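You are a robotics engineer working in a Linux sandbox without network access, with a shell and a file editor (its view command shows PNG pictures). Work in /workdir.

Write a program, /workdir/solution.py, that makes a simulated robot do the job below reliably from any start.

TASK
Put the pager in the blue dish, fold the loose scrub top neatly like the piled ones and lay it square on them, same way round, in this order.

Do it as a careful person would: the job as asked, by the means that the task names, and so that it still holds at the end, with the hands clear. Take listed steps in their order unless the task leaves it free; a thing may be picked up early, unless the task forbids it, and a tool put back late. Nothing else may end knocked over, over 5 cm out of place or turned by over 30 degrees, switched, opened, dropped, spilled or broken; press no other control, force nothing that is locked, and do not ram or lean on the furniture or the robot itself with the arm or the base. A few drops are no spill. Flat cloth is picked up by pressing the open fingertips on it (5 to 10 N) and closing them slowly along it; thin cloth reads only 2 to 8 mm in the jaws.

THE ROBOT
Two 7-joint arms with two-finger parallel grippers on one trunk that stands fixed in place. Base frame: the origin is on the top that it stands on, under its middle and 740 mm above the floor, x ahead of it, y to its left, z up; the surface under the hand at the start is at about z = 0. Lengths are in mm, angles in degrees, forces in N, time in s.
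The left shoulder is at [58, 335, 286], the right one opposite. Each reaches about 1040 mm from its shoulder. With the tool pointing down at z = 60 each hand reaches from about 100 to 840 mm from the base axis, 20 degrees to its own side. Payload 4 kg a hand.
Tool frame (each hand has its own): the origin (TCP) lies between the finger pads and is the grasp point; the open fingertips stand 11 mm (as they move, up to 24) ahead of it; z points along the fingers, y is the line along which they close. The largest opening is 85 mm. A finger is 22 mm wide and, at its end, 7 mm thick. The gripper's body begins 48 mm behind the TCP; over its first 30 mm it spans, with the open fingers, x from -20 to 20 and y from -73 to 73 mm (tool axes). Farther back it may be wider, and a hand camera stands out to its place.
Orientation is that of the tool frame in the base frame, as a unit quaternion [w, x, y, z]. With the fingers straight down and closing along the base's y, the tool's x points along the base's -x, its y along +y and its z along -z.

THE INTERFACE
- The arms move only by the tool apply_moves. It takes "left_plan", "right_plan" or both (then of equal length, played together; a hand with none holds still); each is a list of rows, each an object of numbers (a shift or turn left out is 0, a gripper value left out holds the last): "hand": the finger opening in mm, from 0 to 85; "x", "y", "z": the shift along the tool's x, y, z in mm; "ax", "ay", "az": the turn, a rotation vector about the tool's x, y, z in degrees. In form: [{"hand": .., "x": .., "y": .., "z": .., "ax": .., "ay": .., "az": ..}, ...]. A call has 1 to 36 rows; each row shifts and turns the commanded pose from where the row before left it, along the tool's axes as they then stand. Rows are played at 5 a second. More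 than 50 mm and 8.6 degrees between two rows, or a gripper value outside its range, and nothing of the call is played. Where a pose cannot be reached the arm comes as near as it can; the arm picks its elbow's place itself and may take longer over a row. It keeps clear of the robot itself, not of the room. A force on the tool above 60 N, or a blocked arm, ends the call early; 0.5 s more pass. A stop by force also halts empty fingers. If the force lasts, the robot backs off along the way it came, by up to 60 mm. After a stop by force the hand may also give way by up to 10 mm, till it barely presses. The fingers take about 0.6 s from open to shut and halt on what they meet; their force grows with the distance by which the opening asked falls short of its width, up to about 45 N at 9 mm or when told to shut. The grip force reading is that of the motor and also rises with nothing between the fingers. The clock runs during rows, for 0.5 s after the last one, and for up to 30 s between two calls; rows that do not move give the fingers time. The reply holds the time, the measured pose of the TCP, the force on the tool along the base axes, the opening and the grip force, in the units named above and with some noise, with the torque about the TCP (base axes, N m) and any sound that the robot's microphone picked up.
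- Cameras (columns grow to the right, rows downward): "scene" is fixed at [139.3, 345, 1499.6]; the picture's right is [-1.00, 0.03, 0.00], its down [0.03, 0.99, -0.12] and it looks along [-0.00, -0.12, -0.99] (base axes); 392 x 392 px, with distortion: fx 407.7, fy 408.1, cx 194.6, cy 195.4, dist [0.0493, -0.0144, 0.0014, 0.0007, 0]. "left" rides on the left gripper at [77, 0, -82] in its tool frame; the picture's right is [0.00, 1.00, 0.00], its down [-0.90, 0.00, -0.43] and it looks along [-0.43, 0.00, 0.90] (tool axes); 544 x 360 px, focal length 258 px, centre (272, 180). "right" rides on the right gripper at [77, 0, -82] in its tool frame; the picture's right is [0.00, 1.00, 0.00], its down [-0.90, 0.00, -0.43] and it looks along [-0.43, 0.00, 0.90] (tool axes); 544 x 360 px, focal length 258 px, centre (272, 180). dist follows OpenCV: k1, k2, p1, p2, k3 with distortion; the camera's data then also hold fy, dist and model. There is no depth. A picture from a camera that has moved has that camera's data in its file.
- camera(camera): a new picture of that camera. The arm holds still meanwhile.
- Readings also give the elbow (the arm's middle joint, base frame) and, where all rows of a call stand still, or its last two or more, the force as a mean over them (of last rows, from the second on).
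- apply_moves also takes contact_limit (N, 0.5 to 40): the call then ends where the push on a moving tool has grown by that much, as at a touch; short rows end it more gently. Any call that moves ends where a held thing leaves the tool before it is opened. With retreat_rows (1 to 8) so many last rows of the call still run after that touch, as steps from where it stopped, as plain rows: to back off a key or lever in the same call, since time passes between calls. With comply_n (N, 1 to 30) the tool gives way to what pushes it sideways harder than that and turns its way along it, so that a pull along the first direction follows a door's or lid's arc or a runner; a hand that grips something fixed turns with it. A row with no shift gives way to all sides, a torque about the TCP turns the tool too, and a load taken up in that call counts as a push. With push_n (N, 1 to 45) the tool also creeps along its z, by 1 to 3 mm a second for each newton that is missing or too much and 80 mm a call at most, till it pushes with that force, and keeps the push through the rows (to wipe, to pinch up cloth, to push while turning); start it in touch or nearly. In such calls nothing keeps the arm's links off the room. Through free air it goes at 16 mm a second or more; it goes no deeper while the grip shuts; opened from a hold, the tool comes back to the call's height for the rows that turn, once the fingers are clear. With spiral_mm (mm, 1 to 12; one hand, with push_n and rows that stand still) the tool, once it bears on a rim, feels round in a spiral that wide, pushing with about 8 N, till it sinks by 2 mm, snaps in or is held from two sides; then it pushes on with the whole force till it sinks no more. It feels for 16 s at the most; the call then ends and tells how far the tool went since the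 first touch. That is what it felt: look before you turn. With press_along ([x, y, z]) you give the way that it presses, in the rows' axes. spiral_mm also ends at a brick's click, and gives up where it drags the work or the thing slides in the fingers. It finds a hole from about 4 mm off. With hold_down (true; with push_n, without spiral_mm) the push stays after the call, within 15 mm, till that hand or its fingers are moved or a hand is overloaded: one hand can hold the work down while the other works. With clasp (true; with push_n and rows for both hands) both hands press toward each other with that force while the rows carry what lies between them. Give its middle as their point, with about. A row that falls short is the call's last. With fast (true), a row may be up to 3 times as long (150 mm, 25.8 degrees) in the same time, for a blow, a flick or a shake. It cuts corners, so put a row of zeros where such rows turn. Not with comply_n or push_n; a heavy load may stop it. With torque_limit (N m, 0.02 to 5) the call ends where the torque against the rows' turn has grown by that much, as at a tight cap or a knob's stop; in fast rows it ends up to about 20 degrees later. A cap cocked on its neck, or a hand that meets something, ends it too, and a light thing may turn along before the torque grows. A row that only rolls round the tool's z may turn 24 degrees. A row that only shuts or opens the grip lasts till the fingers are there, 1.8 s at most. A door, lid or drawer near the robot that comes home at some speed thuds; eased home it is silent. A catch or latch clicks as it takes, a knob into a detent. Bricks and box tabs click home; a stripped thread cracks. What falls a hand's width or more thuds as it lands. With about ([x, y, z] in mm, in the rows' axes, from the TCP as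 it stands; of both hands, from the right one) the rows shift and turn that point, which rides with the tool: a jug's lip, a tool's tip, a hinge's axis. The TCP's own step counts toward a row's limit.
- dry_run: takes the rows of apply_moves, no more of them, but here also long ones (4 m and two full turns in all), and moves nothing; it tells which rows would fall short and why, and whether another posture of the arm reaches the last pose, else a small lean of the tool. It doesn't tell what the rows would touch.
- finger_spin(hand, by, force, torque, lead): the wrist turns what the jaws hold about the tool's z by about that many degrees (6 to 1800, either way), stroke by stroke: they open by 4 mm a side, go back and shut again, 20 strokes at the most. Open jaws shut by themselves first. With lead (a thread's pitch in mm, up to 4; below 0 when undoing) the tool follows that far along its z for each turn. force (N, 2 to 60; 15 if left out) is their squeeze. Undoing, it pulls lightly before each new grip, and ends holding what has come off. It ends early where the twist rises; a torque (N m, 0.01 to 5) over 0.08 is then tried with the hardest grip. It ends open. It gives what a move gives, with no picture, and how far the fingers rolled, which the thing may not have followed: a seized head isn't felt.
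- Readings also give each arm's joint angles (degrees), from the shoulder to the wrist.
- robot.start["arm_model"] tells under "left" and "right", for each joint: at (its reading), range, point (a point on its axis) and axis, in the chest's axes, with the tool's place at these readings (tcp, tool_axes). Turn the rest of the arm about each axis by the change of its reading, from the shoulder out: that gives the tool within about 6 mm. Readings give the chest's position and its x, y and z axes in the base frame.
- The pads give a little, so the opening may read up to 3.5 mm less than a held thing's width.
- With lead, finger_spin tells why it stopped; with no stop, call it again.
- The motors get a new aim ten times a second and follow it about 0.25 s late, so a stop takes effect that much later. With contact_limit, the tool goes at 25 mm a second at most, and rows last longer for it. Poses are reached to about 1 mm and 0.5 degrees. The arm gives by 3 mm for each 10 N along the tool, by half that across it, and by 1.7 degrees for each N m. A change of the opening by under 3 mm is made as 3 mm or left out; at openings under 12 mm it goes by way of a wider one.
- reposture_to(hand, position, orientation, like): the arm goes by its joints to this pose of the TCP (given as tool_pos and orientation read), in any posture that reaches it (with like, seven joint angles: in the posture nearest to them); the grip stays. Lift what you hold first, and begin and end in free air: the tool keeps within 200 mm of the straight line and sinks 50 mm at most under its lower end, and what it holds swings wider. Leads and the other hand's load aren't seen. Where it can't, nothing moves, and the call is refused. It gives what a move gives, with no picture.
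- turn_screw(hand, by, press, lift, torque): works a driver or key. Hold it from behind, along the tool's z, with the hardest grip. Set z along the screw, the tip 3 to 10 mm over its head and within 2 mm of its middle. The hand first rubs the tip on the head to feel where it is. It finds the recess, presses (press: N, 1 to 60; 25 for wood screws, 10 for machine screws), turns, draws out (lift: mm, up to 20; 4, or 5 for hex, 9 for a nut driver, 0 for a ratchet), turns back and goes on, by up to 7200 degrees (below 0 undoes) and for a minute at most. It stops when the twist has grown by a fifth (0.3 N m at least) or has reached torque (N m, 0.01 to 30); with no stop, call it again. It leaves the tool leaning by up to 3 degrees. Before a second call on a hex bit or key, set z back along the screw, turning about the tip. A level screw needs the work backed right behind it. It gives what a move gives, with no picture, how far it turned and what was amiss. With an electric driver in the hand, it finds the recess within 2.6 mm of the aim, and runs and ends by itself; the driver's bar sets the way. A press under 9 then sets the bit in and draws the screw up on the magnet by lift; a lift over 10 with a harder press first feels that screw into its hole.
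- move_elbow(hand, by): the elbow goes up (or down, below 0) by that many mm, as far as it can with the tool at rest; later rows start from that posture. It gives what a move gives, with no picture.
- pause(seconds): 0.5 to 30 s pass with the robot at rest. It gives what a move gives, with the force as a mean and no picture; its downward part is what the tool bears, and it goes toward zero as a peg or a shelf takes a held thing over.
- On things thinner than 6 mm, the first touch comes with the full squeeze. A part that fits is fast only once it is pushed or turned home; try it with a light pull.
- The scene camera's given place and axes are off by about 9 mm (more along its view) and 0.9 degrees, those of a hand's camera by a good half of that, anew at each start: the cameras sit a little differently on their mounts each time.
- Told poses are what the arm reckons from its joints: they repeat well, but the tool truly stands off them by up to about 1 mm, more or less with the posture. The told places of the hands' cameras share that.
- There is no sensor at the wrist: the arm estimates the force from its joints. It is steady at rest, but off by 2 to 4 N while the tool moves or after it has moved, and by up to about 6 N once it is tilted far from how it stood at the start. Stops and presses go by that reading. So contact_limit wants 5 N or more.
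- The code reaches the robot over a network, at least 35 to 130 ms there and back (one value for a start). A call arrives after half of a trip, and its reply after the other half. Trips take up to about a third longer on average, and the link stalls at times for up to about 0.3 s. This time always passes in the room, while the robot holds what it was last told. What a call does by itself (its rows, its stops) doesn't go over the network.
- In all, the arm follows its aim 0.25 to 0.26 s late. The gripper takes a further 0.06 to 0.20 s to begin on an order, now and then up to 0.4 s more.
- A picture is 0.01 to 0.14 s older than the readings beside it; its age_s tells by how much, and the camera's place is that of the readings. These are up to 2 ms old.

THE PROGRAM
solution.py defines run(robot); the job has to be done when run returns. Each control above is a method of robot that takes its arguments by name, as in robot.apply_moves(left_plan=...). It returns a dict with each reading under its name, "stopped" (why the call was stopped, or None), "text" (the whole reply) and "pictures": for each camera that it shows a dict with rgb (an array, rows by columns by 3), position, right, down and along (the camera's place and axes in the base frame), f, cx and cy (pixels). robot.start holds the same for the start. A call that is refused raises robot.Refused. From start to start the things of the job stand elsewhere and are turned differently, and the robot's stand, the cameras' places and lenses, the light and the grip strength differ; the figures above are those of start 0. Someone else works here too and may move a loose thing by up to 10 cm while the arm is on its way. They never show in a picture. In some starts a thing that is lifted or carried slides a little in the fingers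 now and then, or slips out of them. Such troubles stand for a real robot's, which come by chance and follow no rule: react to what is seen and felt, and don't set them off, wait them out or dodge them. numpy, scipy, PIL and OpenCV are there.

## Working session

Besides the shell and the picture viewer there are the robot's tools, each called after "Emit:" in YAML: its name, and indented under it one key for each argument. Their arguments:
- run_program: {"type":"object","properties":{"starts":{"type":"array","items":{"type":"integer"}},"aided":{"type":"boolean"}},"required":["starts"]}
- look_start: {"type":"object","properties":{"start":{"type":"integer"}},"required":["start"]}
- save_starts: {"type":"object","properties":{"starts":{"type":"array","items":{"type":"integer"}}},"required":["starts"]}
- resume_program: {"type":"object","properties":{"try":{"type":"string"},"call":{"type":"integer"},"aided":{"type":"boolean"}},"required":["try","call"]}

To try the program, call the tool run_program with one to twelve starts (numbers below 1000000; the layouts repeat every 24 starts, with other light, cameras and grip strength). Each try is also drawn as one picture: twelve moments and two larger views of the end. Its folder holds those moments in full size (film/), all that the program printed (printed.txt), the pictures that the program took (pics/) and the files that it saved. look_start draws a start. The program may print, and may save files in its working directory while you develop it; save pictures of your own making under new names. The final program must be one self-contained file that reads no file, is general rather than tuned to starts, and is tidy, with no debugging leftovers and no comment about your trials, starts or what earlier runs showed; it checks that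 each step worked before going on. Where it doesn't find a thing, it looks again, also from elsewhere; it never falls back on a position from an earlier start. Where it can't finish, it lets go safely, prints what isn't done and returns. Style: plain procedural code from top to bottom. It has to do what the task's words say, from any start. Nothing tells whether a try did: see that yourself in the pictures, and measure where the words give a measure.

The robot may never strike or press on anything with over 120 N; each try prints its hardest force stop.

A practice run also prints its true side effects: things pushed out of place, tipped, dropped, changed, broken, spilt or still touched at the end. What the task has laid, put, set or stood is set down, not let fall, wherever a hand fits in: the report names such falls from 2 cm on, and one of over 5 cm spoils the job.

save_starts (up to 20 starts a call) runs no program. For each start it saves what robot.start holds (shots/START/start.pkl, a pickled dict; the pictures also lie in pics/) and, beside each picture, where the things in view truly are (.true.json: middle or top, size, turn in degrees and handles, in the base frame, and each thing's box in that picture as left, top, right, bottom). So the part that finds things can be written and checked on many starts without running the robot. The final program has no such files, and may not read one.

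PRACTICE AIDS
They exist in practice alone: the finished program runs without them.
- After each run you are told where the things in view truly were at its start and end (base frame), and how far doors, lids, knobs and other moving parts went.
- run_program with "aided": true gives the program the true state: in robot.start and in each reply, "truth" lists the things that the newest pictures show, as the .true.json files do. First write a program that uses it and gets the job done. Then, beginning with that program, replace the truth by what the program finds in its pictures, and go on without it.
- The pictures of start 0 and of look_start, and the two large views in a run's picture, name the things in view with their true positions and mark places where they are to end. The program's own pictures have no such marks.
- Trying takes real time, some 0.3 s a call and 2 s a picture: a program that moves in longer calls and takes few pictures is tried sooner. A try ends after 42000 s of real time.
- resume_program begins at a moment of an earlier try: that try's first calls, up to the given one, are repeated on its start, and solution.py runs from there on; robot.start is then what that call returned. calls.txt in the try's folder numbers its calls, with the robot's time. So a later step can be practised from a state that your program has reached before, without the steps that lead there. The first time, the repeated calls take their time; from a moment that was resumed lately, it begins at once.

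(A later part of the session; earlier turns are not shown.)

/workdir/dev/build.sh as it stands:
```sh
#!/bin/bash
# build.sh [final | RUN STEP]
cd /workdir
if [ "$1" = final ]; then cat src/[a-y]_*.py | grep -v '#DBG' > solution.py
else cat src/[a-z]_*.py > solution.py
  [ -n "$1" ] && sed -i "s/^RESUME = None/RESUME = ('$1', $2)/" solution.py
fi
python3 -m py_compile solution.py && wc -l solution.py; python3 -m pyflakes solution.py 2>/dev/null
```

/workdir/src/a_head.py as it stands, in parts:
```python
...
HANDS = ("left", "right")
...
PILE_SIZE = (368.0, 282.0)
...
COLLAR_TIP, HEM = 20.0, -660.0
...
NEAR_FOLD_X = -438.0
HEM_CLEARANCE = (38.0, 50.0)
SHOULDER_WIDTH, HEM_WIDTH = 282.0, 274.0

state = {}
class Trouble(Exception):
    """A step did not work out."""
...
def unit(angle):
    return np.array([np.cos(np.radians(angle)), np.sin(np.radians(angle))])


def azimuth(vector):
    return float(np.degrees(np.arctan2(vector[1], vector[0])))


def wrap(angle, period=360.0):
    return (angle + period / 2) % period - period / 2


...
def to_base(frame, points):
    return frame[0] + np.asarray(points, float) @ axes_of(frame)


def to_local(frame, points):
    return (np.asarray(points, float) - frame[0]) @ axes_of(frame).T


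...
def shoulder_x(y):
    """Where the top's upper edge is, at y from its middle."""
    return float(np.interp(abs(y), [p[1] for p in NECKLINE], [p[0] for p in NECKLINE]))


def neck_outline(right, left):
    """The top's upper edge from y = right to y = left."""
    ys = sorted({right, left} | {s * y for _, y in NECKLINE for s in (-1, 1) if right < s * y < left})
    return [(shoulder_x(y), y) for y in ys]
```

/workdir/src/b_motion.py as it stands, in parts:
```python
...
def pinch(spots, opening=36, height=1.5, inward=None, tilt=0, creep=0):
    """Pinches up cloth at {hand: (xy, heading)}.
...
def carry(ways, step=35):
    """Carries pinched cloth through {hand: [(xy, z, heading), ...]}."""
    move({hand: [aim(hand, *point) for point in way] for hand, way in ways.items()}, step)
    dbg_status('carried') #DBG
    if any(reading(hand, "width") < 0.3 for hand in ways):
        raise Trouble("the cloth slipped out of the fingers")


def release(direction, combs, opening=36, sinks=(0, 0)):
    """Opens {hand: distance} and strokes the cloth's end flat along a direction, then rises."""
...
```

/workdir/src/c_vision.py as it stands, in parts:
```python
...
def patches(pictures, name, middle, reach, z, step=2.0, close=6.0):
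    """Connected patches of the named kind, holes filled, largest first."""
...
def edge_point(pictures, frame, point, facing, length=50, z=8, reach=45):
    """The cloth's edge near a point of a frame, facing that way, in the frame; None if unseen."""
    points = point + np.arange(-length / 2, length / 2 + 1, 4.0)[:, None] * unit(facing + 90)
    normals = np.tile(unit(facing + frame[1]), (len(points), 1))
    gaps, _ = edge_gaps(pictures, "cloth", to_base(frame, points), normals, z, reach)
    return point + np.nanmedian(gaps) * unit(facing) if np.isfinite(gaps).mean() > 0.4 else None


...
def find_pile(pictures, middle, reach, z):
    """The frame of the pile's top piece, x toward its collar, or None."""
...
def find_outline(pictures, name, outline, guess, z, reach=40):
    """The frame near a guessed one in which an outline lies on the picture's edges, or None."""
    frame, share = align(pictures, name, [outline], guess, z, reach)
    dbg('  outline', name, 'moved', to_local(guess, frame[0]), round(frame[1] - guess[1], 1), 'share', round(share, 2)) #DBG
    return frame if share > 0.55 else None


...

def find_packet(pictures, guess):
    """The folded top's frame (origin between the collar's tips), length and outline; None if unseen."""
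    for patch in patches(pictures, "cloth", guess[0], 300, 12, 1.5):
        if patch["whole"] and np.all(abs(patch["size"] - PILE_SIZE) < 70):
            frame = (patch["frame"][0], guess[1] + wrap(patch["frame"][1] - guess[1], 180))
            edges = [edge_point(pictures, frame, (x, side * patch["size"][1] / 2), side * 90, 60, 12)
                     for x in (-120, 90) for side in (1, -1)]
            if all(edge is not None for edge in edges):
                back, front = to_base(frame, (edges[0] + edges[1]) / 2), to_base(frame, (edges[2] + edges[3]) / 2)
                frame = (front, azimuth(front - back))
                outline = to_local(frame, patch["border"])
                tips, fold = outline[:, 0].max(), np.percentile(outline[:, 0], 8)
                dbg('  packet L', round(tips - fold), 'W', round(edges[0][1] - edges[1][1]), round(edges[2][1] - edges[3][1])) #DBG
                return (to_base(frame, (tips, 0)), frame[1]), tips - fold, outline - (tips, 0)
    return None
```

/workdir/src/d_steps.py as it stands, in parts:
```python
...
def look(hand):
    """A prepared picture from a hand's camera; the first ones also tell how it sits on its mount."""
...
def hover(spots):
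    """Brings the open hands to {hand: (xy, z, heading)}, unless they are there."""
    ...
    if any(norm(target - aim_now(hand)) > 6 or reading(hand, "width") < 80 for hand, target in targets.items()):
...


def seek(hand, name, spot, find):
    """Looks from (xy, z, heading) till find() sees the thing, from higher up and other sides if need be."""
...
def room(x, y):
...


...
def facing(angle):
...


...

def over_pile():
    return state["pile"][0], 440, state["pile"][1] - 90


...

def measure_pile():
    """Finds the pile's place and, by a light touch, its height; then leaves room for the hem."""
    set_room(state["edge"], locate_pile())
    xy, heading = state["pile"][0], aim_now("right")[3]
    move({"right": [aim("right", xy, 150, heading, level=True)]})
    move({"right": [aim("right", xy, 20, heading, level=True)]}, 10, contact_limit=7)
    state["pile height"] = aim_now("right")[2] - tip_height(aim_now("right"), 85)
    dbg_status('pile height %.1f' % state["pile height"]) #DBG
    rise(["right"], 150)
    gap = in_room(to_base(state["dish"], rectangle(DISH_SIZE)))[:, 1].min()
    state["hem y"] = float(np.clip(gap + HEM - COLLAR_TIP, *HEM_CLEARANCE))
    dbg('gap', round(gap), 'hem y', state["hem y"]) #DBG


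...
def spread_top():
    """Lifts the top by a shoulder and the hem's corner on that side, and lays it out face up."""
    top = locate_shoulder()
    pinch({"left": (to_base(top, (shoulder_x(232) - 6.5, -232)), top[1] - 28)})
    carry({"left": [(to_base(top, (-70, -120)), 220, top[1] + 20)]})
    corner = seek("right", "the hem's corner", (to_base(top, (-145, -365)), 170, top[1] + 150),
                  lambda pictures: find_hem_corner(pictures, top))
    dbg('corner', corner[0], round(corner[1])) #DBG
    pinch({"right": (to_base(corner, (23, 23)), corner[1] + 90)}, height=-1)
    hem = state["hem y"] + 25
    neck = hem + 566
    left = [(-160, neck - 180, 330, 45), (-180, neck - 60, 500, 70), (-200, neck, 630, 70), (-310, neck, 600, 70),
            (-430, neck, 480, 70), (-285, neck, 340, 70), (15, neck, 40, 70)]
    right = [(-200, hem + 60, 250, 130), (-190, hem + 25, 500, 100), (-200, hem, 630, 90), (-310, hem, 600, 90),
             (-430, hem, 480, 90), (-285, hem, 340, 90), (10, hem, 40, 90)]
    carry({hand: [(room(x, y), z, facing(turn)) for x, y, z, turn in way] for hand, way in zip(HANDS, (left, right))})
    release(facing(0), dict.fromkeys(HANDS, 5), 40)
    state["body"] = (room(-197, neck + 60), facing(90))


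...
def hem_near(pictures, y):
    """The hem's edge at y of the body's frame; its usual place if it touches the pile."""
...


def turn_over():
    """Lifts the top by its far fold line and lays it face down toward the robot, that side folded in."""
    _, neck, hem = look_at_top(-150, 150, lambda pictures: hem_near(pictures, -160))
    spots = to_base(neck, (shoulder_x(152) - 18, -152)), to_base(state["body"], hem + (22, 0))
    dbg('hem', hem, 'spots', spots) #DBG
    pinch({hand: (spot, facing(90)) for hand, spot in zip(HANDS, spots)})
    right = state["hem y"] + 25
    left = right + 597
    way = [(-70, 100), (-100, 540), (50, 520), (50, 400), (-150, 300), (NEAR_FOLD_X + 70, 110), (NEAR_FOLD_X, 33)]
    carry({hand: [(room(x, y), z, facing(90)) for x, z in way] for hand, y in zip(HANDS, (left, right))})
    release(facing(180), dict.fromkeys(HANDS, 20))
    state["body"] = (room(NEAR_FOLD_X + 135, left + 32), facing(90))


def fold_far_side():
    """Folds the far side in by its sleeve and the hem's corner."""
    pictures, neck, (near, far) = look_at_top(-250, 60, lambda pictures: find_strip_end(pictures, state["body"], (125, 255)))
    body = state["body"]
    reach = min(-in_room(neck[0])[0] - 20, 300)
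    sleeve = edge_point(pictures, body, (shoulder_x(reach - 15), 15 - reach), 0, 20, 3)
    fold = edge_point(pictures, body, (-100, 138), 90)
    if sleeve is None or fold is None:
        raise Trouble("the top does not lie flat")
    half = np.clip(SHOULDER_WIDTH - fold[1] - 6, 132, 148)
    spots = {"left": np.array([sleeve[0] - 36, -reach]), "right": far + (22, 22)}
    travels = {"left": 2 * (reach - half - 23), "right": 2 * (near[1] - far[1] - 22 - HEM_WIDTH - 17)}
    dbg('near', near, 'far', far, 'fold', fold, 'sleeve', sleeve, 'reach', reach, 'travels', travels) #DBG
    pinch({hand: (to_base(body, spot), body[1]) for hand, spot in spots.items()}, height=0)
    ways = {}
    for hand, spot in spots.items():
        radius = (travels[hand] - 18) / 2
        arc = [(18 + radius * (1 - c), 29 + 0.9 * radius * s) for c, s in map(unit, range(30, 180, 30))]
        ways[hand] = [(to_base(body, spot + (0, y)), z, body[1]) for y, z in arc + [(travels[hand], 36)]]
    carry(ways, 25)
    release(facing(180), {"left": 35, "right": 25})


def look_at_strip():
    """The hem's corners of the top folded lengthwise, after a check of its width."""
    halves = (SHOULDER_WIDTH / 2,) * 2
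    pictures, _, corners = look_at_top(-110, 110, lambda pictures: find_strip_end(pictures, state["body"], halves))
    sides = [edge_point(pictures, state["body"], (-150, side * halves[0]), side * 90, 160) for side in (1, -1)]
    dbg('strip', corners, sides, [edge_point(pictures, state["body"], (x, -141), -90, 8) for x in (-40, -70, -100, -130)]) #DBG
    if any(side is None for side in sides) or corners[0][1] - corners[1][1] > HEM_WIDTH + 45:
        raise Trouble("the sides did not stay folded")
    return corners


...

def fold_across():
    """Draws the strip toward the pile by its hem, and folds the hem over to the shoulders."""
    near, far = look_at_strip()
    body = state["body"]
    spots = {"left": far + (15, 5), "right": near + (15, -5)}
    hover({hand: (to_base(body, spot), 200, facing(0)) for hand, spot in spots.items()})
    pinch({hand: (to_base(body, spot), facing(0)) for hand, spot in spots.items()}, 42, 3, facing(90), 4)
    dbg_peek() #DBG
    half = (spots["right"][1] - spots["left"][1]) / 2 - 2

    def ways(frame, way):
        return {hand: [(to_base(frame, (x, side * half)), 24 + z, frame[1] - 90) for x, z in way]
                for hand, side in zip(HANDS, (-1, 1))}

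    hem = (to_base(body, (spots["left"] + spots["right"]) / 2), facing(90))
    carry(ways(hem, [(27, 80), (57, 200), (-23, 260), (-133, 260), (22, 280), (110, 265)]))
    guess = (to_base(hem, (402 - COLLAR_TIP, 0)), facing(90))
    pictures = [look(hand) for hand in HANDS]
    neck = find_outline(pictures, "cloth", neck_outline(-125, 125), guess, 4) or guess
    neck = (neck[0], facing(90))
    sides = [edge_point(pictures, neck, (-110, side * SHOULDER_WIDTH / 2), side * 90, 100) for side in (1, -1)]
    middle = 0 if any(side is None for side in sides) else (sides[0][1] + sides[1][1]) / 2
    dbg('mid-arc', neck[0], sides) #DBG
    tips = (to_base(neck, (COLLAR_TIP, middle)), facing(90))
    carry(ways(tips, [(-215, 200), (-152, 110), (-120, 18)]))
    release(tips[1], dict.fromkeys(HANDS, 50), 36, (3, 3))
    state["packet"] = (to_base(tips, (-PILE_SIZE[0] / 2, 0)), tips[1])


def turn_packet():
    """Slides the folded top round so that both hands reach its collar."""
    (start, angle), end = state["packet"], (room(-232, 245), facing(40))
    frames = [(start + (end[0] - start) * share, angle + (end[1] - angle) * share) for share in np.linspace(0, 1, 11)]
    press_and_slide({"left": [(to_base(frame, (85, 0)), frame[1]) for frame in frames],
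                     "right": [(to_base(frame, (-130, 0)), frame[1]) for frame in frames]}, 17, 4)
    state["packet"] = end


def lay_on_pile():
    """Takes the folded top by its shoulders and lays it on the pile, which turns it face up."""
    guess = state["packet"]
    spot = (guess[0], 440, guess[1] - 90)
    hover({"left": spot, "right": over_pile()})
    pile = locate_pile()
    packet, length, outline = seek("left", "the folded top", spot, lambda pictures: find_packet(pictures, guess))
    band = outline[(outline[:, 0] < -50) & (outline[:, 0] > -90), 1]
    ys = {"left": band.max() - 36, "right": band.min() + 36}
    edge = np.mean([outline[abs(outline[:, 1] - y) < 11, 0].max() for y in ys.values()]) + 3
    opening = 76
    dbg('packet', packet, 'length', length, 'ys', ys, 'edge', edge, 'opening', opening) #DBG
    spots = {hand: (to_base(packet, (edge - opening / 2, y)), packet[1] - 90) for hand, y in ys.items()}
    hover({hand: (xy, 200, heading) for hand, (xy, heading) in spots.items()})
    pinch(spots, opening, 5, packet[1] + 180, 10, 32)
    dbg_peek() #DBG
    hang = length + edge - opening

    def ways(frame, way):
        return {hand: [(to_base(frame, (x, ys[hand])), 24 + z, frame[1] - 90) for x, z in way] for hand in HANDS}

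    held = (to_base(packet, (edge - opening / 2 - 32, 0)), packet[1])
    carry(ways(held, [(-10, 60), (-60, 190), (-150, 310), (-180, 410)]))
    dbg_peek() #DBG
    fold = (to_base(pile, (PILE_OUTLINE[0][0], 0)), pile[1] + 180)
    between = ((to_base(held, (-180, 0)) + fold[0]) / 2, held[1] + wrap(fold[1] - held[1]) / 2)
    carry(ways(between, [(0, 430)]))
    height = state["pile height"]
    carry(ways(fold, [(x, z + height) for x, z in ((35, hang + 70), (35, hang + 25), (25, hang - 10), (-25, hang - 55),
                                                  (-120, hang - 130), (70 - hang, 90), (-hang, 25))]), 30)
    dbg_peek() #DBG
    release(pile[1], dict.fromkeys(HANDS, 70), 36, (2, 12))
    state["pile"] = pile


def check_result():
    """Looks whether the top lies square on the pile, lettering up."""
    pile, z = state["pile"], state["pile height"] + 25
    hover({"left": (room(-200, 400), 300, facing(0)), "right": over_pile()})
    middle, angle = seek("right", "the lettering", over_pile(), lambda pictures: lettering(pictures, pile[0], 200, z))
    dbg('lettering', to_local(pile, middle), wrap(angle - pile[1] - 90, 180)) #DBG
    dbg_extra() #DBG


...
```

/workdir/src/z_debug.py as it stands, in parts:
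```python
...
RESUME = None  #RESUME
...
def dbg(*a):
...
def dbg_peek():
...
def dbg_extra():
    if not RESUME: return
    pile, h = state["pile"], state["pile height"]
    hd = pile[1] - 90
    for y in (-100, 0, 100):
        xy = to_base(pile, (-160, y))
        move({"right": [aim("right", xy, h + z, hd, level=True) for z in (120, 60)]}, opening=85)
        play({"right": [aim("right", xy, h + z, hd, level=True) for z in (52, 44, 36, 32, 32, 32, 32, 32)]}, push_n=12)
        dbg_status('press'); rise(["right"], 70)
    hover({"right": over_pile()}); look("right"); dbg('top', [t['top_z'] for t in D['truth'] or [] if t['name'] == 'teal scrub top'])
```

View /workdir/dev/t.png

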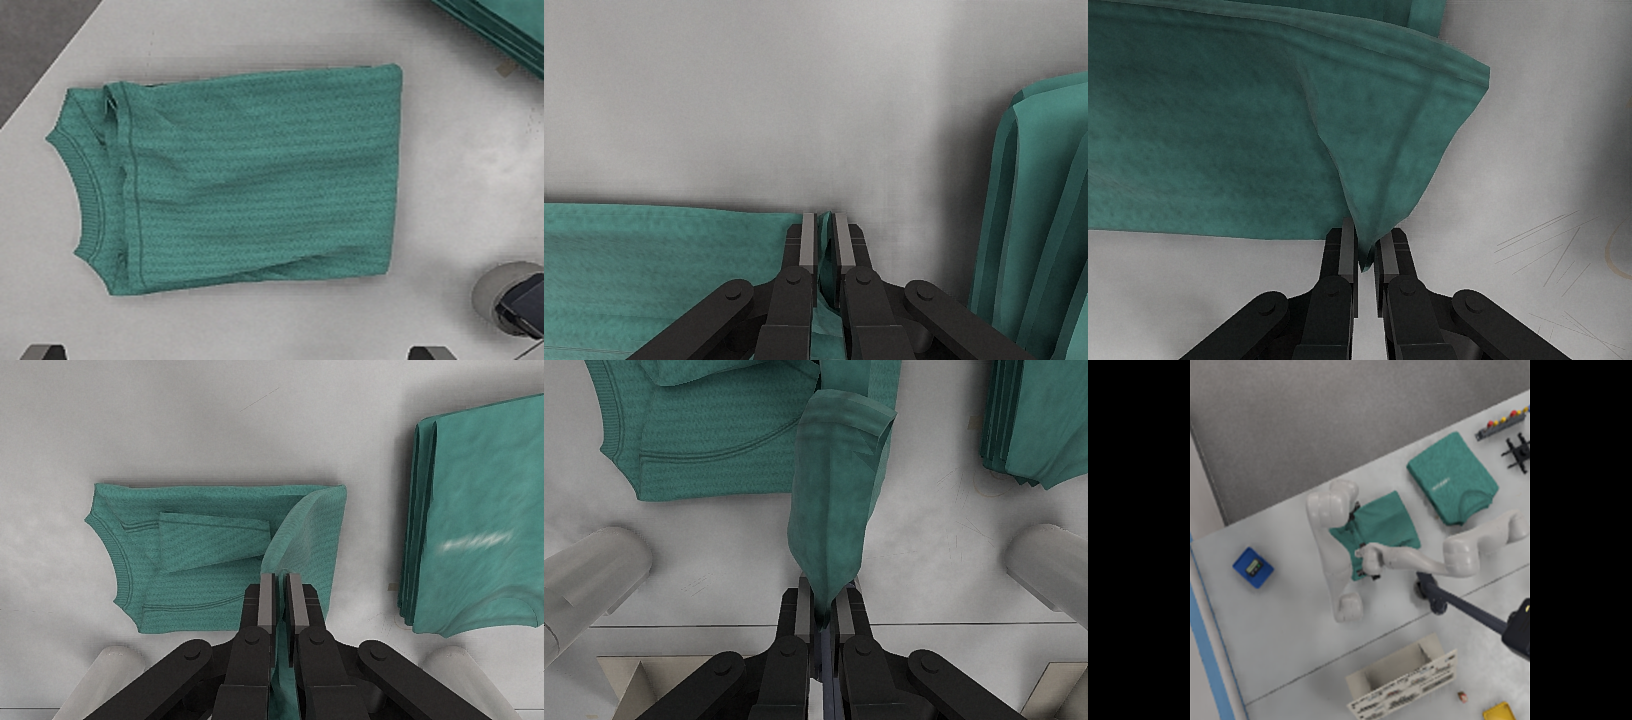

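```bash
cd /workdir && S="4 5" RES=1.0 python3 dev/stage.py 023_start28
```

```text
(no output)
```

View /workdir/dev/t.png

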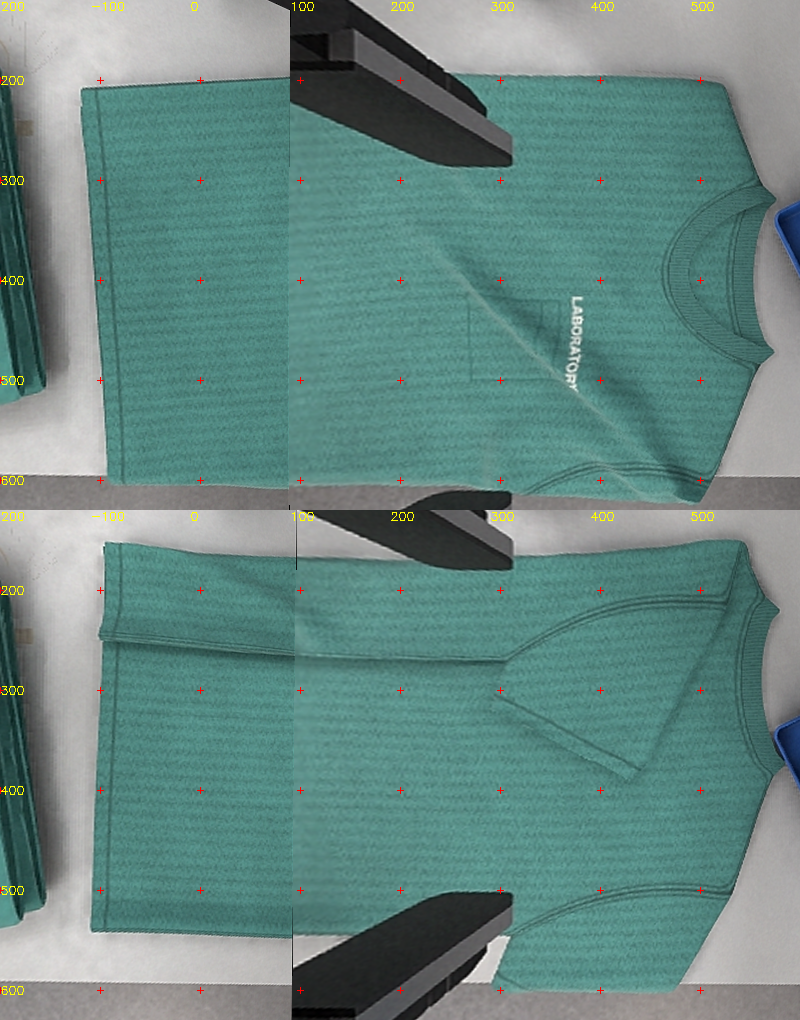

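```bash
cd /workdir && python3 - <<'E'
p='src/a_head.py'; s=open(p).read()
s=s.replace("SHOULDER_WIDTH, HEM_WIDTH = 282.0, 274.0","SHOULDER_WIDTH, HEM_WIDTH = 280.0, 277.0")
open(p,'w').write(s)

p='src/c_vision.py'; s=open(p).read()
i=s.index('def find_packet')
s=s[:i]+'''def find_shoulders(pictures, packet):
    """The folded top's shoulder edges and its sides beside them, left and right; None if unseen."""
    sides = [edge_point(pictures, packet, (-35, side * SHOULDER_WIDTH / 2), side * 90, 24, 10, 35) for side in (1, -1)]
    ends = [edge_point(pictures, packet, (0, side * 108), 0, 16, 3, 30) for side in (1, -1)]
    if any(edge is None for edge in sides + ends):
        return None
    return np.array([[end[0], side[1]] for end, side in zip(ends, sides)])


def find_packet(pictures, guess):
    """The folded top's frame (origin between its shoulders) and its length from there; None if unseen."""
    for patch in patches(pictures, "cloth", guess[0], 300, 12, 1.5):
        if patch["whole"] and np.all(abs(patch["size"] - PILE_SIZE) < 70):
            frame = (patch["frame"][0], guess[1] + wrap(patch["frame"][1] - guess[1], 180))
            edges = [edge_point(pictures, frame, (x, side * patch["size"][1] / 2), side * 90, 60, 12)
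                     for x in (-120, 90) for side in (1, -1)]
            if all(edge is not None for edge in edges):
                back, front = to_base(frame, (edges[0] + edges[1]) / 2), to_base(frame, (edges[2] + edges[3]) / 2)
                frame = (front, azimuth(front - back))
                outline = to_local(frame, patch["border"])[:, 0]
                shoulders = find_shoulders(pictures, (to_base(frame, (outline.max() - 22, 0)), frame[1]))
                dbg('  packet L', round(outline.max() - np.percentile(outline, 8)), 'W', round(edges[0][1] - edges[1][1]), round(edges[2][1] - edges[3][1]), shoulders) #DBG
                if shoulders is not None:
                    front = outline.max() - 22 + shoulders[:, 0].mean()
                    return (to_base(frame, (front, 0)), frame[1]), front - np.percentile(outline, 8)
    return None
'''
open(p,'w').write(s)

p='src/d_steps.py'; s=open(p).read()
s=s.replace("neck = hem + 566","neck = hem + 580")
s=s.replace("hem_near(pictures, -160)","hem_near(pictures, -164)")
s=s.replace("(shoulder_x(152) - 18, -152)","(shoulder_x(155) - 18, -155)")
s=s.replace("left = right + 597","left = right + 606")
s=s.replace("state[\"body\"] = (room(NEAR_FOLD_X + 135, left + 32), facing(90))","state[\"body\"] = (room(NEAR_FOLD_X + 135, left + 35), facing(90))")
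s=s.replace("half = np.clip(SHOULDER_WIDTH - fold[1] - 6, 132, 148)","half = np.clip(SHOULDER_WIDTH - fold[1] + 4, 134, 148)")
s=s.replace('travels = {"left": 2 * (reach - half - 23), "right": 2 * (near[1] - far[1] - 22 - HEM_WIDTH - 17)}','travels = {"left": 2 * (reach - half - 27), "right": 2 * (near[1] - far[1] - 22 - HEM_WIDTH - 22)}')
s=s.replace('''        raise Trouble("the sides did not stay folded")
    return corners
''','''        raise Trouble("the sides did not stay folded")
    return corners, (sides[0] + sides[1]) / 2
''')
s=s.replace('''    """The hem's corners of the top folded lengthwise, after a check of its width."""''','''    """The hem's corners of the top folded lengthwise and the middle of its chest, after a check of its width."""''')
i=s.index('def fold_across'); j=s.index('def turn_packet')
s=s[:i]+'''def fold_across():
    """Draws the strip toward the pile by its hem, and folds the hem over to the shoulders."""
    (near, far), chest = look_at_strip()
    body = state["body"]
    spots = {"left": to_base(body, far + (15, 17)), "right": to_base(body, near + (15, -17))}
    middle = (spots["left"] + spots["right"]) / 2
    hem = (middle, azimuth(to_base(body, chest) - middle))
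    hover({hand: (spot, 200, hem[1] - 90) for hand, spot in spots.items()})
    pinch({hand: (spot, hem[1] - 90) for hand, spot in spots.items()}, 42, 3, hem[1], 4)
    dbg_peek() #DBG

    def ways(frame, way):
        """Along (x, z, slope of the cloth at the fingers); a slanting hem keeps its slant."""
        grips = {hand: to_local(hem, spot) for hand, spot in spots.items()}
        return {hand: [(to_base(frame, (x - inset * unit(slope)[0], 0.99 * y)), 24 + z - inset * unit(slope)[1],
                        frame[1] - 90) for x, z, slope in way] for hand, (inset, y) in grips.items()}

    carry(ways(hem, [(27, 80, 130), (57, 200, 110), (-23, 260, 130), (-133, 260, 140), (22, 280, 90), (110, 265, 60)]))
    guess = (to_base(hem, (402 - COLLAR_TIP, 0)), hem[1])
    pictures = [look(hand) for hand in HANDS]
    neck = ((find_outline(pictures, "cloth", neck_outline(-125, 125), guess, 4) or guess)[0], hem[1])
    sides = [edge_point(pictures, neck, (-110, side * SHOULDER_WIDTH / 2), side * 90, 100) for side in (1, -1)]
    chest = to_base(neck, (-110, 0) if any(side is None for side in sides) else (sides[0] + sides[1]) / 2)
    chest = (chest, azimuth(chest - hem[0]))
    dbg('mid-arc', neck[0], sides, 'axis', hem[1], chest[1]) #DBG
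    carry(ways(chest, [(-88, 200, 45), (-26, 110, 25), (5, 18, 0)]))
    release(chest[1], dict.fromkeys(HANDS, 55), 36, (3, 3))
    state["packet"] = (to_base(chest, (110 + COLLAR_TIP - PILE_SIZE[0] / 2, 0)), chest[1])
    dbg_packet() #DBG


'''+s[j:]
i=s.index('def over_pile'); j=s.index('def measure_pile')
s=s[:i]+'''def over_pile(turn=-90):
    return state["pile"][0], 440, state["pile"][1] + turn


def locate_pile(turn=-90):
    pile = seek("right", "the pile", over_pile(turn),
                lambda pictures: find_pile(pictures, state["pile"][0], 420, state.get("pile height", 60) - 10))
    dbg('pile', pile[0], round(pile[1], 1)) #DBG
    return pile


'''+s[j:]
i=s.index('def lay_on_pile'); j=s.index('def check_result')
s=s[:i]+'''def lay_on_pile():
    """Takes the folded top by its shoulders and lays it on the pile, which turns it face up."""
    guess = state["packet"]
    spot = (guess[0], 440, guess[1] - 90)
    hover({"left": spot, "right": over_pile(90)})
    views = [locate_pile(turn) for turn in (90, -90)]
    pile = ((views[0][0] + views[1][0]) / 2, views[0][1] + wrap(views[1][1] - views[0][1]) / 2)
    packet, length = seek("left", "the folded top", spot, lambda pictures: find_packet(pictures, guess))
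    hover({hand: (to_base(packet, (-35, y)), 140, packet[1] - 90) for hand, y in zip(HANDS, (150, -55))})
    shoulders = find_shoulders([look(hand) for hand in HANDS], packet)
    dbg('packet', packet, 'length', length, 'near', shoulders) #DBG
    if shoulders is None:
        raise Trouble("could not find the folded top's shoulders")
    packet, half = (to_base(packet, shoulders.mean(0)), packet[1]), (shoulders[0, 1] - shoulders[1, 1]) / 2 - 36
    ys, opening, creep, outside = {"left": half, "right": -half}, 82, 32, 10
    pinch({hand: (to_base(packet, (outside - opening / 2, y)), packet[1] - 90) for hand, y in ys.items()},
          opening, 5, packet[1] + 180, 10, creep)
    dbg_peek() #DBG
    hang = length + outside - opening

    def ways(frame, way):
        return {hand: [(to_base(frame, (x, y)), 24 + z, frame[1] - 90) for x, z in way] for hand, y in ys.items()}

    held = (to_base(packet, (outside - opening / 2 - creep, 0)), packet[1])
    carry(ways(held, [(-10, 60), (-60, 190), (-150, 310), (-180, 410)]))
    fold = (to_base(pile, (-(length + 22) / 2 - 10, 0)), pile[1] + 180)
    between = ((to_base(held, (-180, 0)) + fold[0]) / 2, held[1] + wrap(fold[1] - held[1]) / 2)
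    carry(ways(between, [(0, 430)]))
    height = state["pile height"]
    carry(ways(fold, [(x, z + height) for x, z in ((30, hang + 70), (30, hang + 25), (20, hang - 10), (-25, hang - 55),
                                                  (-120, hang - 130), (70 - hang, 90), (-hang, 25))]), 30)
    dbg_peek() #DBG
    release(pile[1], dict.fromkeys(HANDS, 72), 36, (2, 12))
    state["pile"] = pile


'''+s[j:]
open(p,'w').write(s)
p='src/z_debug.py'; s=open(p).read()
s=s.replace("    if not RESUME: return\n    pile, h","    pile, h")
s=s.replace("for y in (-100, 0, 100):","for y in (-95, 95):")
s+='''def dbg_packet():
    g = state["packet"]; spot = (g[0], 440, g[1] - 90)
    hover({"left": spot, "right": (to_base(g, (-350, 0)), 300, g[1] - 90)}); find_packet([look("left")], g)
    hover({"left": (to_base(g, (85, 0)), 200, g[1]), "right": (to_base(g, (-130, 0)), 200, g[1])})
'''
open(p,'w').write(s)
E
dev/build.sh; python3 dev/mock.py 2>&1 | tail -45 | cut -c1-170
```

```text
1064 solution.py
  outline cloth moved [-5.1 -6.2] -2.4 share 0.83
corner [378.  -87.3] 63
  pinch t=52/3  |l [444, 179, 220] w4 F[0, 0, 0] |r [368, -56, 22] w4 F[0, 0, 0]
  carried t=63/3  |l [613, 483, 40] w4 F[0, 0, 0] |r [608, -97, 40] w4 F[0, 0, 0]
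== 4 turning it over calls 39 t=66/3
  outline cloth moved [ 0.7 -0. ] 0 share 1
neck [401.  544.1] 0
hem [-661.5 -164. ] spots ([556.1 504.6] [565.  -95.4])
  pinch t=72/4  |l [556, 505, 25] w4 F[0, 0, 0] |r [565, -95, 25] w4 F[0, 0, 0]
  carried t=82/4  |l [160, 509, 33] w4 F[0, 0, 0] |r [160, -97, 33] w4 F[0, 0, 0]
== 5 folding its far side calls 49 t=85/4
  outline cloth moved [ 0.6 -0. ] 0 share 1
neck [295. 545.] 0
near [-659.5  133.5] far [-659.5 -248.5] fold [-100.   133.5] sleeve [ -73.7 -268. ] reach 283 travels {left: 215.9, right: 122}
  pinch t=92/4  |l [578, 435, 23] w4 F[0, 0, 0] |r [522, -92, 23] w4 F[0, 0, 0]
  carried t=95/4  |l [362, 435, 36] w4 F[0, 0, 0] |r [400, -93, 36] w4 F[0, 0, 0]
== 6 folding it across calls 58 t=99/4
  outline cloth moved [0.8 0.2] 0 share 1
neck [294.9 545.7] 0
strip ([-659.5  136.5] [-659.5 -136.5]) ([-150.   139.5] [-150.  -140.5]) ([ -40.  -141.5] [ -70.  -141.5] [-100.  -140.5] [-130.  -140.5])
  pinch t=107/4  |l [414, -100, 26] w4 F[0, 0, 0] |r [179, -100, 28] w4 F[0, 0, 0]
  carried t=112/4  |l [413, 11, 289] w4 F[0, 0, 0] |r [177, 11, 289] w4 F[0, 0, 0]
  outline cloth moved [-3.1  7.4] 0.1 share 1
mid-arc [287.8 280.2] ([-110.   139.5] [-110.  -141.5]) axis 89.94 91.31
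  carried t=115/4  |l [407, 178, 42] w4 F[0, 0, 0] |r [170, 173, 42] w4 F[0, 0, 0]
== 7 turning the packet calls 76 t=124/5
  slid t=130/5  |l [431, 140, 36] w60.0 F[0, 0, 0] |r [266, 2, 36] w60.0 F[0, 0, 0]
== 8 laying it on the pile calls 80 t=130/5
pile [ 370.2 -319.5] 184
pile [ 370.2 -321. ] 184
  packet L 373 W 279 284 [[   2.5  142.5]
 [   1.5 -141.5]]
packet ([492.2 191.9] 40.12) length 352.6 near [[   0.5  144.5]
 [  -2.5 -142.5]]
  pinch t=149/5  |l [376, 236, 28] w4 F[0, 0, 0] |r [515, 71, 28] w4 F[0, 0, 0]
  carried t=152/5  |l [236, 118, 434] w4 F[0, 0, 0] |r [374, -47, 434] w4 F[0, 0, 0]
  carried t=154/5  |l [396, -36, 454] w4 F[0, 0, 0] |r [476, -235, 454] w4 F[0, 0, 0]
      ! left [ 280. -219.  104.] strain 0 lean 34 rel 41
  carried t=161/5  |l [280, -219, 104] w4 F[0, 0, 0] |r [295, -433, 104] w4 F[0, 0, 0]
== 9 checking that it lies square calls 100 t=164/6
lettering [-15.2 -72.8] -0.02944
  press t=174/6  |l [398, 240, 300] w85.0 F[0, 0, 0] |r [523, -214, 87] w85.0 F[0, 0, 0]
  press t=179/6  |l [398, 240, 300] w85.0 F[0, 0, 0] |r [536, -404, 87] w85.0 F[0, 0, 0]
top ()
The pager is in the dish and the folded top lies on the pile.
```

Emit:
run_program:
  starts: [72,29]
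  aided: true

```text
start 72: the program ran to its end; ended at 237 s after 113 calls; force stops 0; side effects: none; picture: runs/026_start72/film.png
truly, at the start (base frame, mm): pager middle [153.0, -58.0, 10.0], turned 83.0 degrees; dish top [181.0, 627.0, 4.0], turned 62.0 degrees; teal scrub top middle [327.0, 242.0, 7.0], its own corners (two of the hem, then the upper outer ends) [[578.0, 374.0, 2.0], [370.0, -76.0, 2.0], [387.0, -66.0, 5.0], [279.0, 303.0, 9.0]], the middle of its top edge [513.0, 298.0, 6.0], 49% lying open; folded teal scrub top middle [349.0, -310.0, 49.0], turned 95.0 degrees; folded teal scrub top middle [340.0, -312.0, 29.0], turned 96.0 degrees; folded teal scrub top middle [334.0, -316.0, 9.0], turned 93.0 degrees; blue dish middle [181.0, 627.0, 13.0], turned 62.0 degrees
truly, at the end (base frame, mm): pager middle [179.0, 625.0, 14.0], turned -118.0 degrees; dish top [180.0, 627.0, 4.0], turned 62.0 degrees; teal scrub top middle [395.0, -310.0, 71.0], its own corners (two of the hem, then the upper outer ends) [[264.0, -368.0, 67.0], [265.0, -230.0, 70.0], [359.0, -343.0, 77.0], [319.0, -425.0, 73.0]], the middle of its top edge [216.0, -331.0, 61.0], 29% lying open; folded teal scrub top middle [349.0, -311.0, 49.0], turned 95.0 degrees; folded teal scrub top middle [340.0, -312.0, 29.0], turned 96.0 degrees; folded teal scrub top middle [334.0, -316.0, 9.0], turned 93.0 degrees
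The pager is in the dish and the folded top lies on the pile.

start 29: the program ran to its end; ended at 254 s after 113 calls; force stops 0; side effects: none; picture: runs/026_start29/film.png
truly, at the start (base frame, mm): pager middle [109.0, -15.0, 10.0], turned 80.0 degrees; dish top [390.0, 648.0, 4.0], turned 68.0 degrees; teal scrub top middle [298.0, 258.0, 7.0], its own corners (two of the hem, then the upper outer ends) [[549.0, 391.0, 2.0], [341.0, -59.0, 2.0], [358.0, -48.0, 5.0], [250.0, 320.0, 9.0]], the middle of its top edge [484.0, 315.0, 6.0], 49% lying open; blue dish middle [390.0, 648.0, 13.0], turned 68.0 degrees; folded teal scrub top middle [382.0, -334.0, 49.0], turned 86.0 degrees; folded teal scrub top middle [372.0, -325.0, 29.0], turned 87.0 degrees
truly, at the end (base frame, mm): teal scrub top middle [453.0, -276.0, 57.0], its own corners (two of the hem, then the upper outer ends) [[451.0, -139.0, 2.0], [475.0, -97.0, 2.0], [399.0, -209.0, 68.0], [419.0, -490.0, 53.0]], the middle of its top edge [240.0, -336.0, 61.0], 34% lying open; folded teal scrub top middle [382.0, -334.0, 49.0], turned 86.0 degrees; folded teal scrub top middle [372.0, -325.0, 29.0], turned 87.0 degrees; folded teal scrub top middle [367.0, -327.0, 9.0], turned 84.0 degrees; long red sample tube middle [497.0, -545.0, 59.0], turned 90.0 degrees
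The pager is in the dish and the folded top lies on the pile.
```

```bash
cd /workdir; for r in 026_start72 026_start29; do echo "#### $r"; grep -v -e mount -e '^== [0-2]' runs/$r/log.txt | cut -c1-175; done; S="4 5 6" RES=1.5 python3 dev/stage.py 026_start72 026_start29
```

```text
#### 026_start72
   TRUE H- (578 374 2) H+ (370 -76 2) T+ (387 -66 5) T- (279 303 9) neck (513 298 6) top 48
survey {edge: ((602 4) 0.4), pile: ((351 -306) 186.2), top: ((520 293) -0.9), dish: ((175 621) 152.6), pager: ((158 -62) 82.5)}
  pager [154.3 -59.7] 84 0.86
  outline dish moved [-2.7 -8. ] -0.4 share 0.79
   STOPPED stopped in row 4 (left hand): the force on the tool changed by as much as was asked; the c
  set down t=39/39 STOP |l [180, 627, 26] w46.0 F[1, 2, 1] |r [389, -486, 348] w85.2 F[-1, 0, -1]
  pager [180.9 624. ] 243 0.81
  in dish [23.8 37.4]
pile [ 345.6 -307.7] 185.2
   STOPPED stopped in row 10 (right hand): the force on the tool changed by as much as was asked; the
  pile height 55.6 t=54/52 STOP |l [181, 627, 220] w84.8 F[0, -1, -1] |r [346, -307, 67] w85.5 F[-2, 0, 5]
gap 687 hem y 38
== 3 spreading the top calls 28 t=55/54
  outline cloth moved [ 0.4 -1.3] 0.1 share 0.94
  pinch t=63/104  |l [459, 60, 26] w3.2 F[0, 1, 8] |r [345, -307, 216] w85.2 F[-2, 0, -1]
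  carried t=65/129  |l [448, 172, 217] w2.8 F[0, -1, -1] |r [345, -307, 215] w85.2 F[-2, 0, -1]
   TRUE H- (582 361 2) H+ (377 -73 2) T+ (456 176 68) T- (281 298 11) neck (513 288 24) top 206
  outline cloth moved [-2.8 -2. ] 1.5 share 1
corner [375.2 -73.1] 66
  pinch t=72/192  |l [448, 172, 217] w2.8 F[0, 0, 0] |r [366, -41, 26] w4.0 F[-2, 4, 8]
  carried t=83/312  |l [614, 500, 40] w2.8 F[1, 0, -1] |r [611, -79, 39] w3.5 F[0, 1, -1]
== 4 turning it over calls 42 t=86/335
   TRUE H- (249 -122 2) H+ (627 -103 -35) T+ (527 439 1) T- (351 416 1) neck (391 551 2) top 24
  outline cloth moved [-5.6  7.8] 0.3 share 1
neck [393.4 552.8] 0.3
hem [-657.5 -164. ] spots ([548.9 515.3] [561.8 -81.5])
  pinch t=95/389  |l [549, 516, 26] w3.5 F[1, 2, 6] |r [563, -81, 27] w2.8 F[-2, 0, 8]
  carried t=105/598  |l [160, 523, 33] w3.2 F[1, -1, -2] |r [165, -84, 35] w2.8 F[1, 0, 1]
== 5 folding its far side calls 52 t=110/633
   TRUE H- (532 -121 14) H+ (231 -101 18) T+ (347 434 5) T- (628 424 -43) neck (297 547 2) top 31
  outline cloth moved [-11.3  -5.4] 3.9 share 0.86
neck [300.6 547.4] 3.9
near [-650.   157.5] far [-667.  -231.5] fold [-100.   145.5] sleeve [ -59.2 -262.6] reach 277.6 travels {left: 224.2, right: 136}
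  pinch t=123/755  |l [579, 455, 26] w4.5 F[0, -1, 8] |r [516, -95, 27] w5.2 F[-2, 2, 7]
  carried t=127/853  |l [354, 452, 32] w2.8 F[2, 0, 3] |r [377, -98, 33] w5.2 F[0, 1, 2]
== 6 folding it across calls 61 t=131/939
   TRUE H- (376 -118 25) H+ (244 -105 18) T+ (356 428 5) T- (411 453 13) neck (312 548 2) top 27
  outline cloth moved [  0.4 -13.5] 3.1 share 0.98
neck [314.1 547.9] 3.1
strip ([-657.5  158.5] [-669.5 -112.5]) ([-150.   146.5] [-150.  -137.5]) ([ -40.  -137.5] [ -70.  -137.5] [-100.  -137.5] [-130.  -138.5])
  pinch t=147/1230  |l [416, -108, 28] w6.8 F[1, 2, 9] |r [181, -95, 28] w7.2 F[-1, 2, 8]
   TRUE H- (353 -132 33) H+ (233 -115 23) T+ (359 417 5) T- (415 439 13) neck (316 538 2) top 35
  carried t=152/1356  |l [416, 8, 286] w3.5 F[0, 0, 2] |r [181, 14, 283] w5.5 F[-1, 0, -2]
   TRUE H- (343 2 282) H+ (221 45 272) T+ (346 159 5) T- (403 181 13) neck (304 281 2) top 292
  outline cloth moved [-3.6  2.8] 1 share 0.93
mid-arc [304.3 277.6] ([-110.   148.5] [-110. -140.]) axis 88.27 89.78
  carried t=156/1481  |l [413, 174, 42] w3.5 F[0, -1, 1] |r [179, 172, 44] w5.5 F[-2, 0, 0]
   TRUE H- (342 223 7) H+ (213 227 10) T+ (346 159 5) T- (403 181 9) neck (305 280 2) top 46
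  packet L 373 W 286 287 [[  -0.5  146.5]
 [   6.5 -143.5]]
== 7 turning the packet calls 79 t=168/1624
  slid t=174/1773  |l [435, 156, 28] w60.5 F[-1, 0, 3] |r [270, 16, 23] w60.0 F[0, -1, 4]
== 8 laying it on the pile calls 83 t=176/1813
   TRUE H- (477 146 7) H+ (385 243 10) T+ (433 100 5) T- (490 75 9) neck (489 216 2) top 45
pile [ 347.7 -311.7] 185
pile [ 347.4 -307.9] 185.4
  packet L 374 W 285 289 [[  -1.5  147.5]
 [   5.5 -144.5]]
packet ([481.7 215.2] 44.73) length 354.3 near [[   0.5  149.5]
 [   6.5 -144.5]]
  pinch t=199/1983  |l [365, 257, 31] w8.5 F[3, 0, 7] |r [518, 101, 31] w6.8 F[0, 2, 7]
   TRUE H- (475 142 8) H+ (378 232 8) T+ (431 99 5) T- (487 74 10) neck (462 189 12) top 44
  carried t=203/2145  |l [230, 126, 431] w7.2 F[3, 2, -2] |r [388, -28, 430] w6.8 F[-2, 0, -2]
  carried t=206/2238  |l [380, -21, 455] w7.2 F[0, 0, 0] |r [474, -222, 455] w6.5 F[-1, 1, -1]
  carried t=213/2489  |l [254, -207, 104] w7.5 F[2, 0, 2] |r [273, -428, 106] w6.8 F[2, 2, 0]
   TRUE H- (263 -366 72) H+ (265 -229 68) T+ (357 -343 76) T- (316 -425 70) neck (278 -324 95) top 110
== 9 checking that it lies square calls 103 t=218/2654
   TRUE H- (263 -367 68) H+ (265 -230 70) T+ (358 -343 76) T- (318 -425 74) neck (215 -331 61) top 96
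lettering [-38.3 -66.7] 2.06
  press t=229/2729  |l [399, 256, 300] w85.2 F[1, 1, -2] |r [498, -200, 75] w85.5 F[-4, 2, 13]
  press t=234/2850  |l [399, 256, 300] w85.2 F[1, 1, -2] |r [514, -390, 76] w86.0 F[-4, 2, 12]
   TRUE H- (264 -368 67) H+ (265 -230 70) T+ (359 -343 77) T- (319 -425 73) neck (216 -331 61) top 96
top (96)
#### 026_start29
   TRUE H- (549 391 2) H+ (341 -59 2) T+ (358 -48 5) T- (250 320 9) neck (484 315 6) top 48
survey {edge: ((604 -4) -0.4), pile: ((382 -334) 176.2), top: ((495 309) -0.8), dish: ((394 647) 158.2), pager: ((118 -15) 78)}
  pager [106.3 -17.7] 80 0.85
  outline dish moved [ 3.7 -3.8] -0.4 share 0.77
   STOPPED stopped in row 4 (left hand): the force on the tool changed by as much as was asked; the c
  set down t=37/36 STOP |l [392, 652, 29] w45.8 F[0, 1, 2] |r [388, -484, 349] w85.0 F[1, 0, 2]
  pager [391.8 650.1] 248 0.84
  in dish [23.6 38. ]
pile [ 381.7 -334.1] 176.2
   STOPPED stopped in row 9 (right hand): the force on the tool changed by as much as was asked; the 
  pile height 58.2 t=52/49 STOP |l [391, 652, 220] w85.0 F[-1, 0, 0] |r [382, -333, 69] w85.0 F[0, 0, 1]
gap 747 hem y 50
== 3 spreading the top calls 28 t=53/51
  outline cloth moved [-5.   0.5] 0.1 share 0.98
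  pinch t=67/164  |l [427, 78, 26] w6.3 F[0, 1, 8] |r [382, -334, 219] w85.0 F[0, 1, 1]
  carried t=70/194  |l [420, 190, 217] w3.8 F[2, 1, 0] |r [382, -334, 219] w85.0 F[0, 1, 1]
   TRUE H- (553 377 2) H+ (350 -55 2) T+ (430 213 72) T- (252 314 12) neck (483 304 25) top 206
  outline cloth moved [-2.3 -1.7] 1.8 share 1
corner [351.5 -56.1] 66
  pinch t=81/310  |l [420, 190, 217] w3.8 F[2, 1, 0] |r [340, -25, 26] w4.5 F[1, 1, 7]
  carried t=92/430  |l [623, 476, 39] w3.5 F[-2, -1, 1] |r [614, -104, 40] w4.5 F[-1, -1, 2]
== 4 turning it over calls 42 t=97/454
   TRUE H- (254 -142 2) H+ (625 -123 -41) T+ (534 433 1) T- (362 390 1) neck (398 529 2) top 24
  outline cloth moved [-3.5 11.8] 0.1 share 1
neck [398.9 533.9] 0.1
hem [-659.5 -164. ] spots ([553.7 493.5] [ 558.5 -104.7])
  pinch t=110/552  |l [554, 493, 26] w5.9 F[0, 0, 7] |r [560, -104, 27] w6.3 F[0, 0, 7]
  carried t=121/781  |l [169, 506, 34] w3.5 F[1, 0, 2] |r [165, -102, 33] w3.5 F[1, 0, 2]
== 5 folding its far side calls 52 t=125/827
   TRUE H- (529 -146 13) H+ (247 -124 20) T+ (358 425 5) T- (629 396 -49) neck (308 531 2) top 20
  outline cloth moved [-4.6 -5.8] 2 share 0.96
neck [310.5 534.4] 2
near [-657.5  151.5] far [-679.  -228.5] fold [-100.   150.5] sleeve [ -66.5 -262.2] reach 277.2 travels {left: 232.4, right: 118}
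  pinch t=138/1017  |l [587, 430, 26] w5.6 F[0, -1, 7] |r [514, -123, 27] w6.6 F[0, -1, 8]
  carried t=142/1130  |l [354, 432, 34] w2.8 F[1, -1, 3] |r [394, -124, 33] w3.1 F[1, -1, 6]
== 6 folding it across calls 61 t=146/1201
   TRUE H- (381 -141 20) H+ (259 -128 20) T+ (368 423 5) T- (410 430 18) neck (321 531 2) top 26
  outline cloth moved [  1.  -10.8] 0.7 share 1
neck [321.3 535.3] 0.7
strip ([-664.5  150.5] [-677.5 -134.5]) ([-150.   147.5] [-150.  -139.5]) ([ -40.  -140.5] [ -70.  -139.5] [-100.  -139.5] [-130.  -139.5])
  pinch t=163/1476  |l [436, -130, 28] w8.4 F[0, 2, 7] |r [187, -114, 29] w5.9 F[1, 1, 8]
   TRUE H- (384 -156 24) H+ (251 -131 31) T+ (371 410 5) T- (413 416 18) neck (324 519 2) top 31
  carried t=169/1671  |l [433, -9, 289] w3.5 F[1, 0, 1] |r [188, -12, 282] w4.5 F[0, 1, 1]
   TRUE H- (379 -23 285) H+ (250 -15 283) T+ (365 152 5) T- (407 156 18) neck (320 262 2) top 285
  outline cloth moved [-4.6 -8. ] -0.7 share 0.78
mid-arc [322.4 256.7] ([-110.   151.5] [-110.  -137.5]) axis 89.15 88.93
  carried t=172/1775  |l [438, 155, 43] w3.5 F[0, 0, 2] |r [189, 149, 42] w4.5 F[0, 0, 2]
   TRUE H- (376 207 17) H+ (254 201 10) T+ (365 151 5) T- (407 155 12) neck (321 261 2) top 50
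  packet L 374 W 283 288 [[   2.5  148.5]
 [   6.5 -145.5]]
== 7 turning the packet calls 79 t=185/1918
  slid t=191/2054  |l [439, 123, 28] w59.8 F[-2, 0, 2] |r [272, -15, 26] w60.5 F[0, -2, 2]
== 8 laying it on the pile calls 83 t=192/2089
   TRUE H- (480 122 22) H+ (375 197 10) T+ (440 95 5) T- (481 71 12) neck (463 211 2) top 50
pile [ 382.7 -333.5] 176.1
pile [ 382.3 -332.8] 176.1
  packet L 372 W 284 289 [[   2.5  148.5]
 [   7.5 -146.5]]
packet ([457.1 208.6] 55.48) length 354.5 near [[   4.5  153.5]
 [   6.5 -145.5]]
  pinch t=215/2255  |l [331, 231, 29] w8.4 F[1, 3, 6] |r [516, 105, 31] w6.3 F[2, 2, 7]
   TRUE H- (479 122 16) H+ (370 192 14) T+ (441 95 5) T- (481 72 12) neck (445 177 11) top 50
  carried t=219/2413  |l [224, 78, 431] w4.9 F[0, 0, -2] |r [414, -47, 429] w5.9 F[0, -1, 2]
  carried t=222/2508  |l [400, -62, 456] w4.9 F[0, 0, -1] |r [499, -268, 454] w5.6 F[0, 1, 0]
  carried t=229/2791  |l [306, -217, 106] w4.9 F[1, -1, 1] |r [292, -441, 108] w5.6 F[2, 0, 1]
   TRUE H- (451 -139 2) H+ (475 -97 2) T+ (399 -209 67) T- (419 -491 54) neck (316 -340 96) top 114
== 9 checking that it lies square calls 103 t=235/2923
   TRUE H- (451 -139 2) H+ (475 -97 2) T+ (399 -209 68) T- (419 -490 52) neck (240 -336 61) top 96
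lettering [-26.6 -79.8] 7.532
  press t=245/2978  |l [406, 222, 300] w85.0 F[0, -2, 0] |r [548, -249, 80] w85.0 F[1, -1, 3]
  press t=250/3059  |l [406, 222, 300] w85.0 F[0, -2, 0] |r [536, -438, 82] w85.0 F[0, -1, 2]
   TRUE H- (451 -139 2) H+ (475 -97 2) T+ (399 -209 68) T- (419 -490 53) neck (240 -336 61) top 96
top (96)
```

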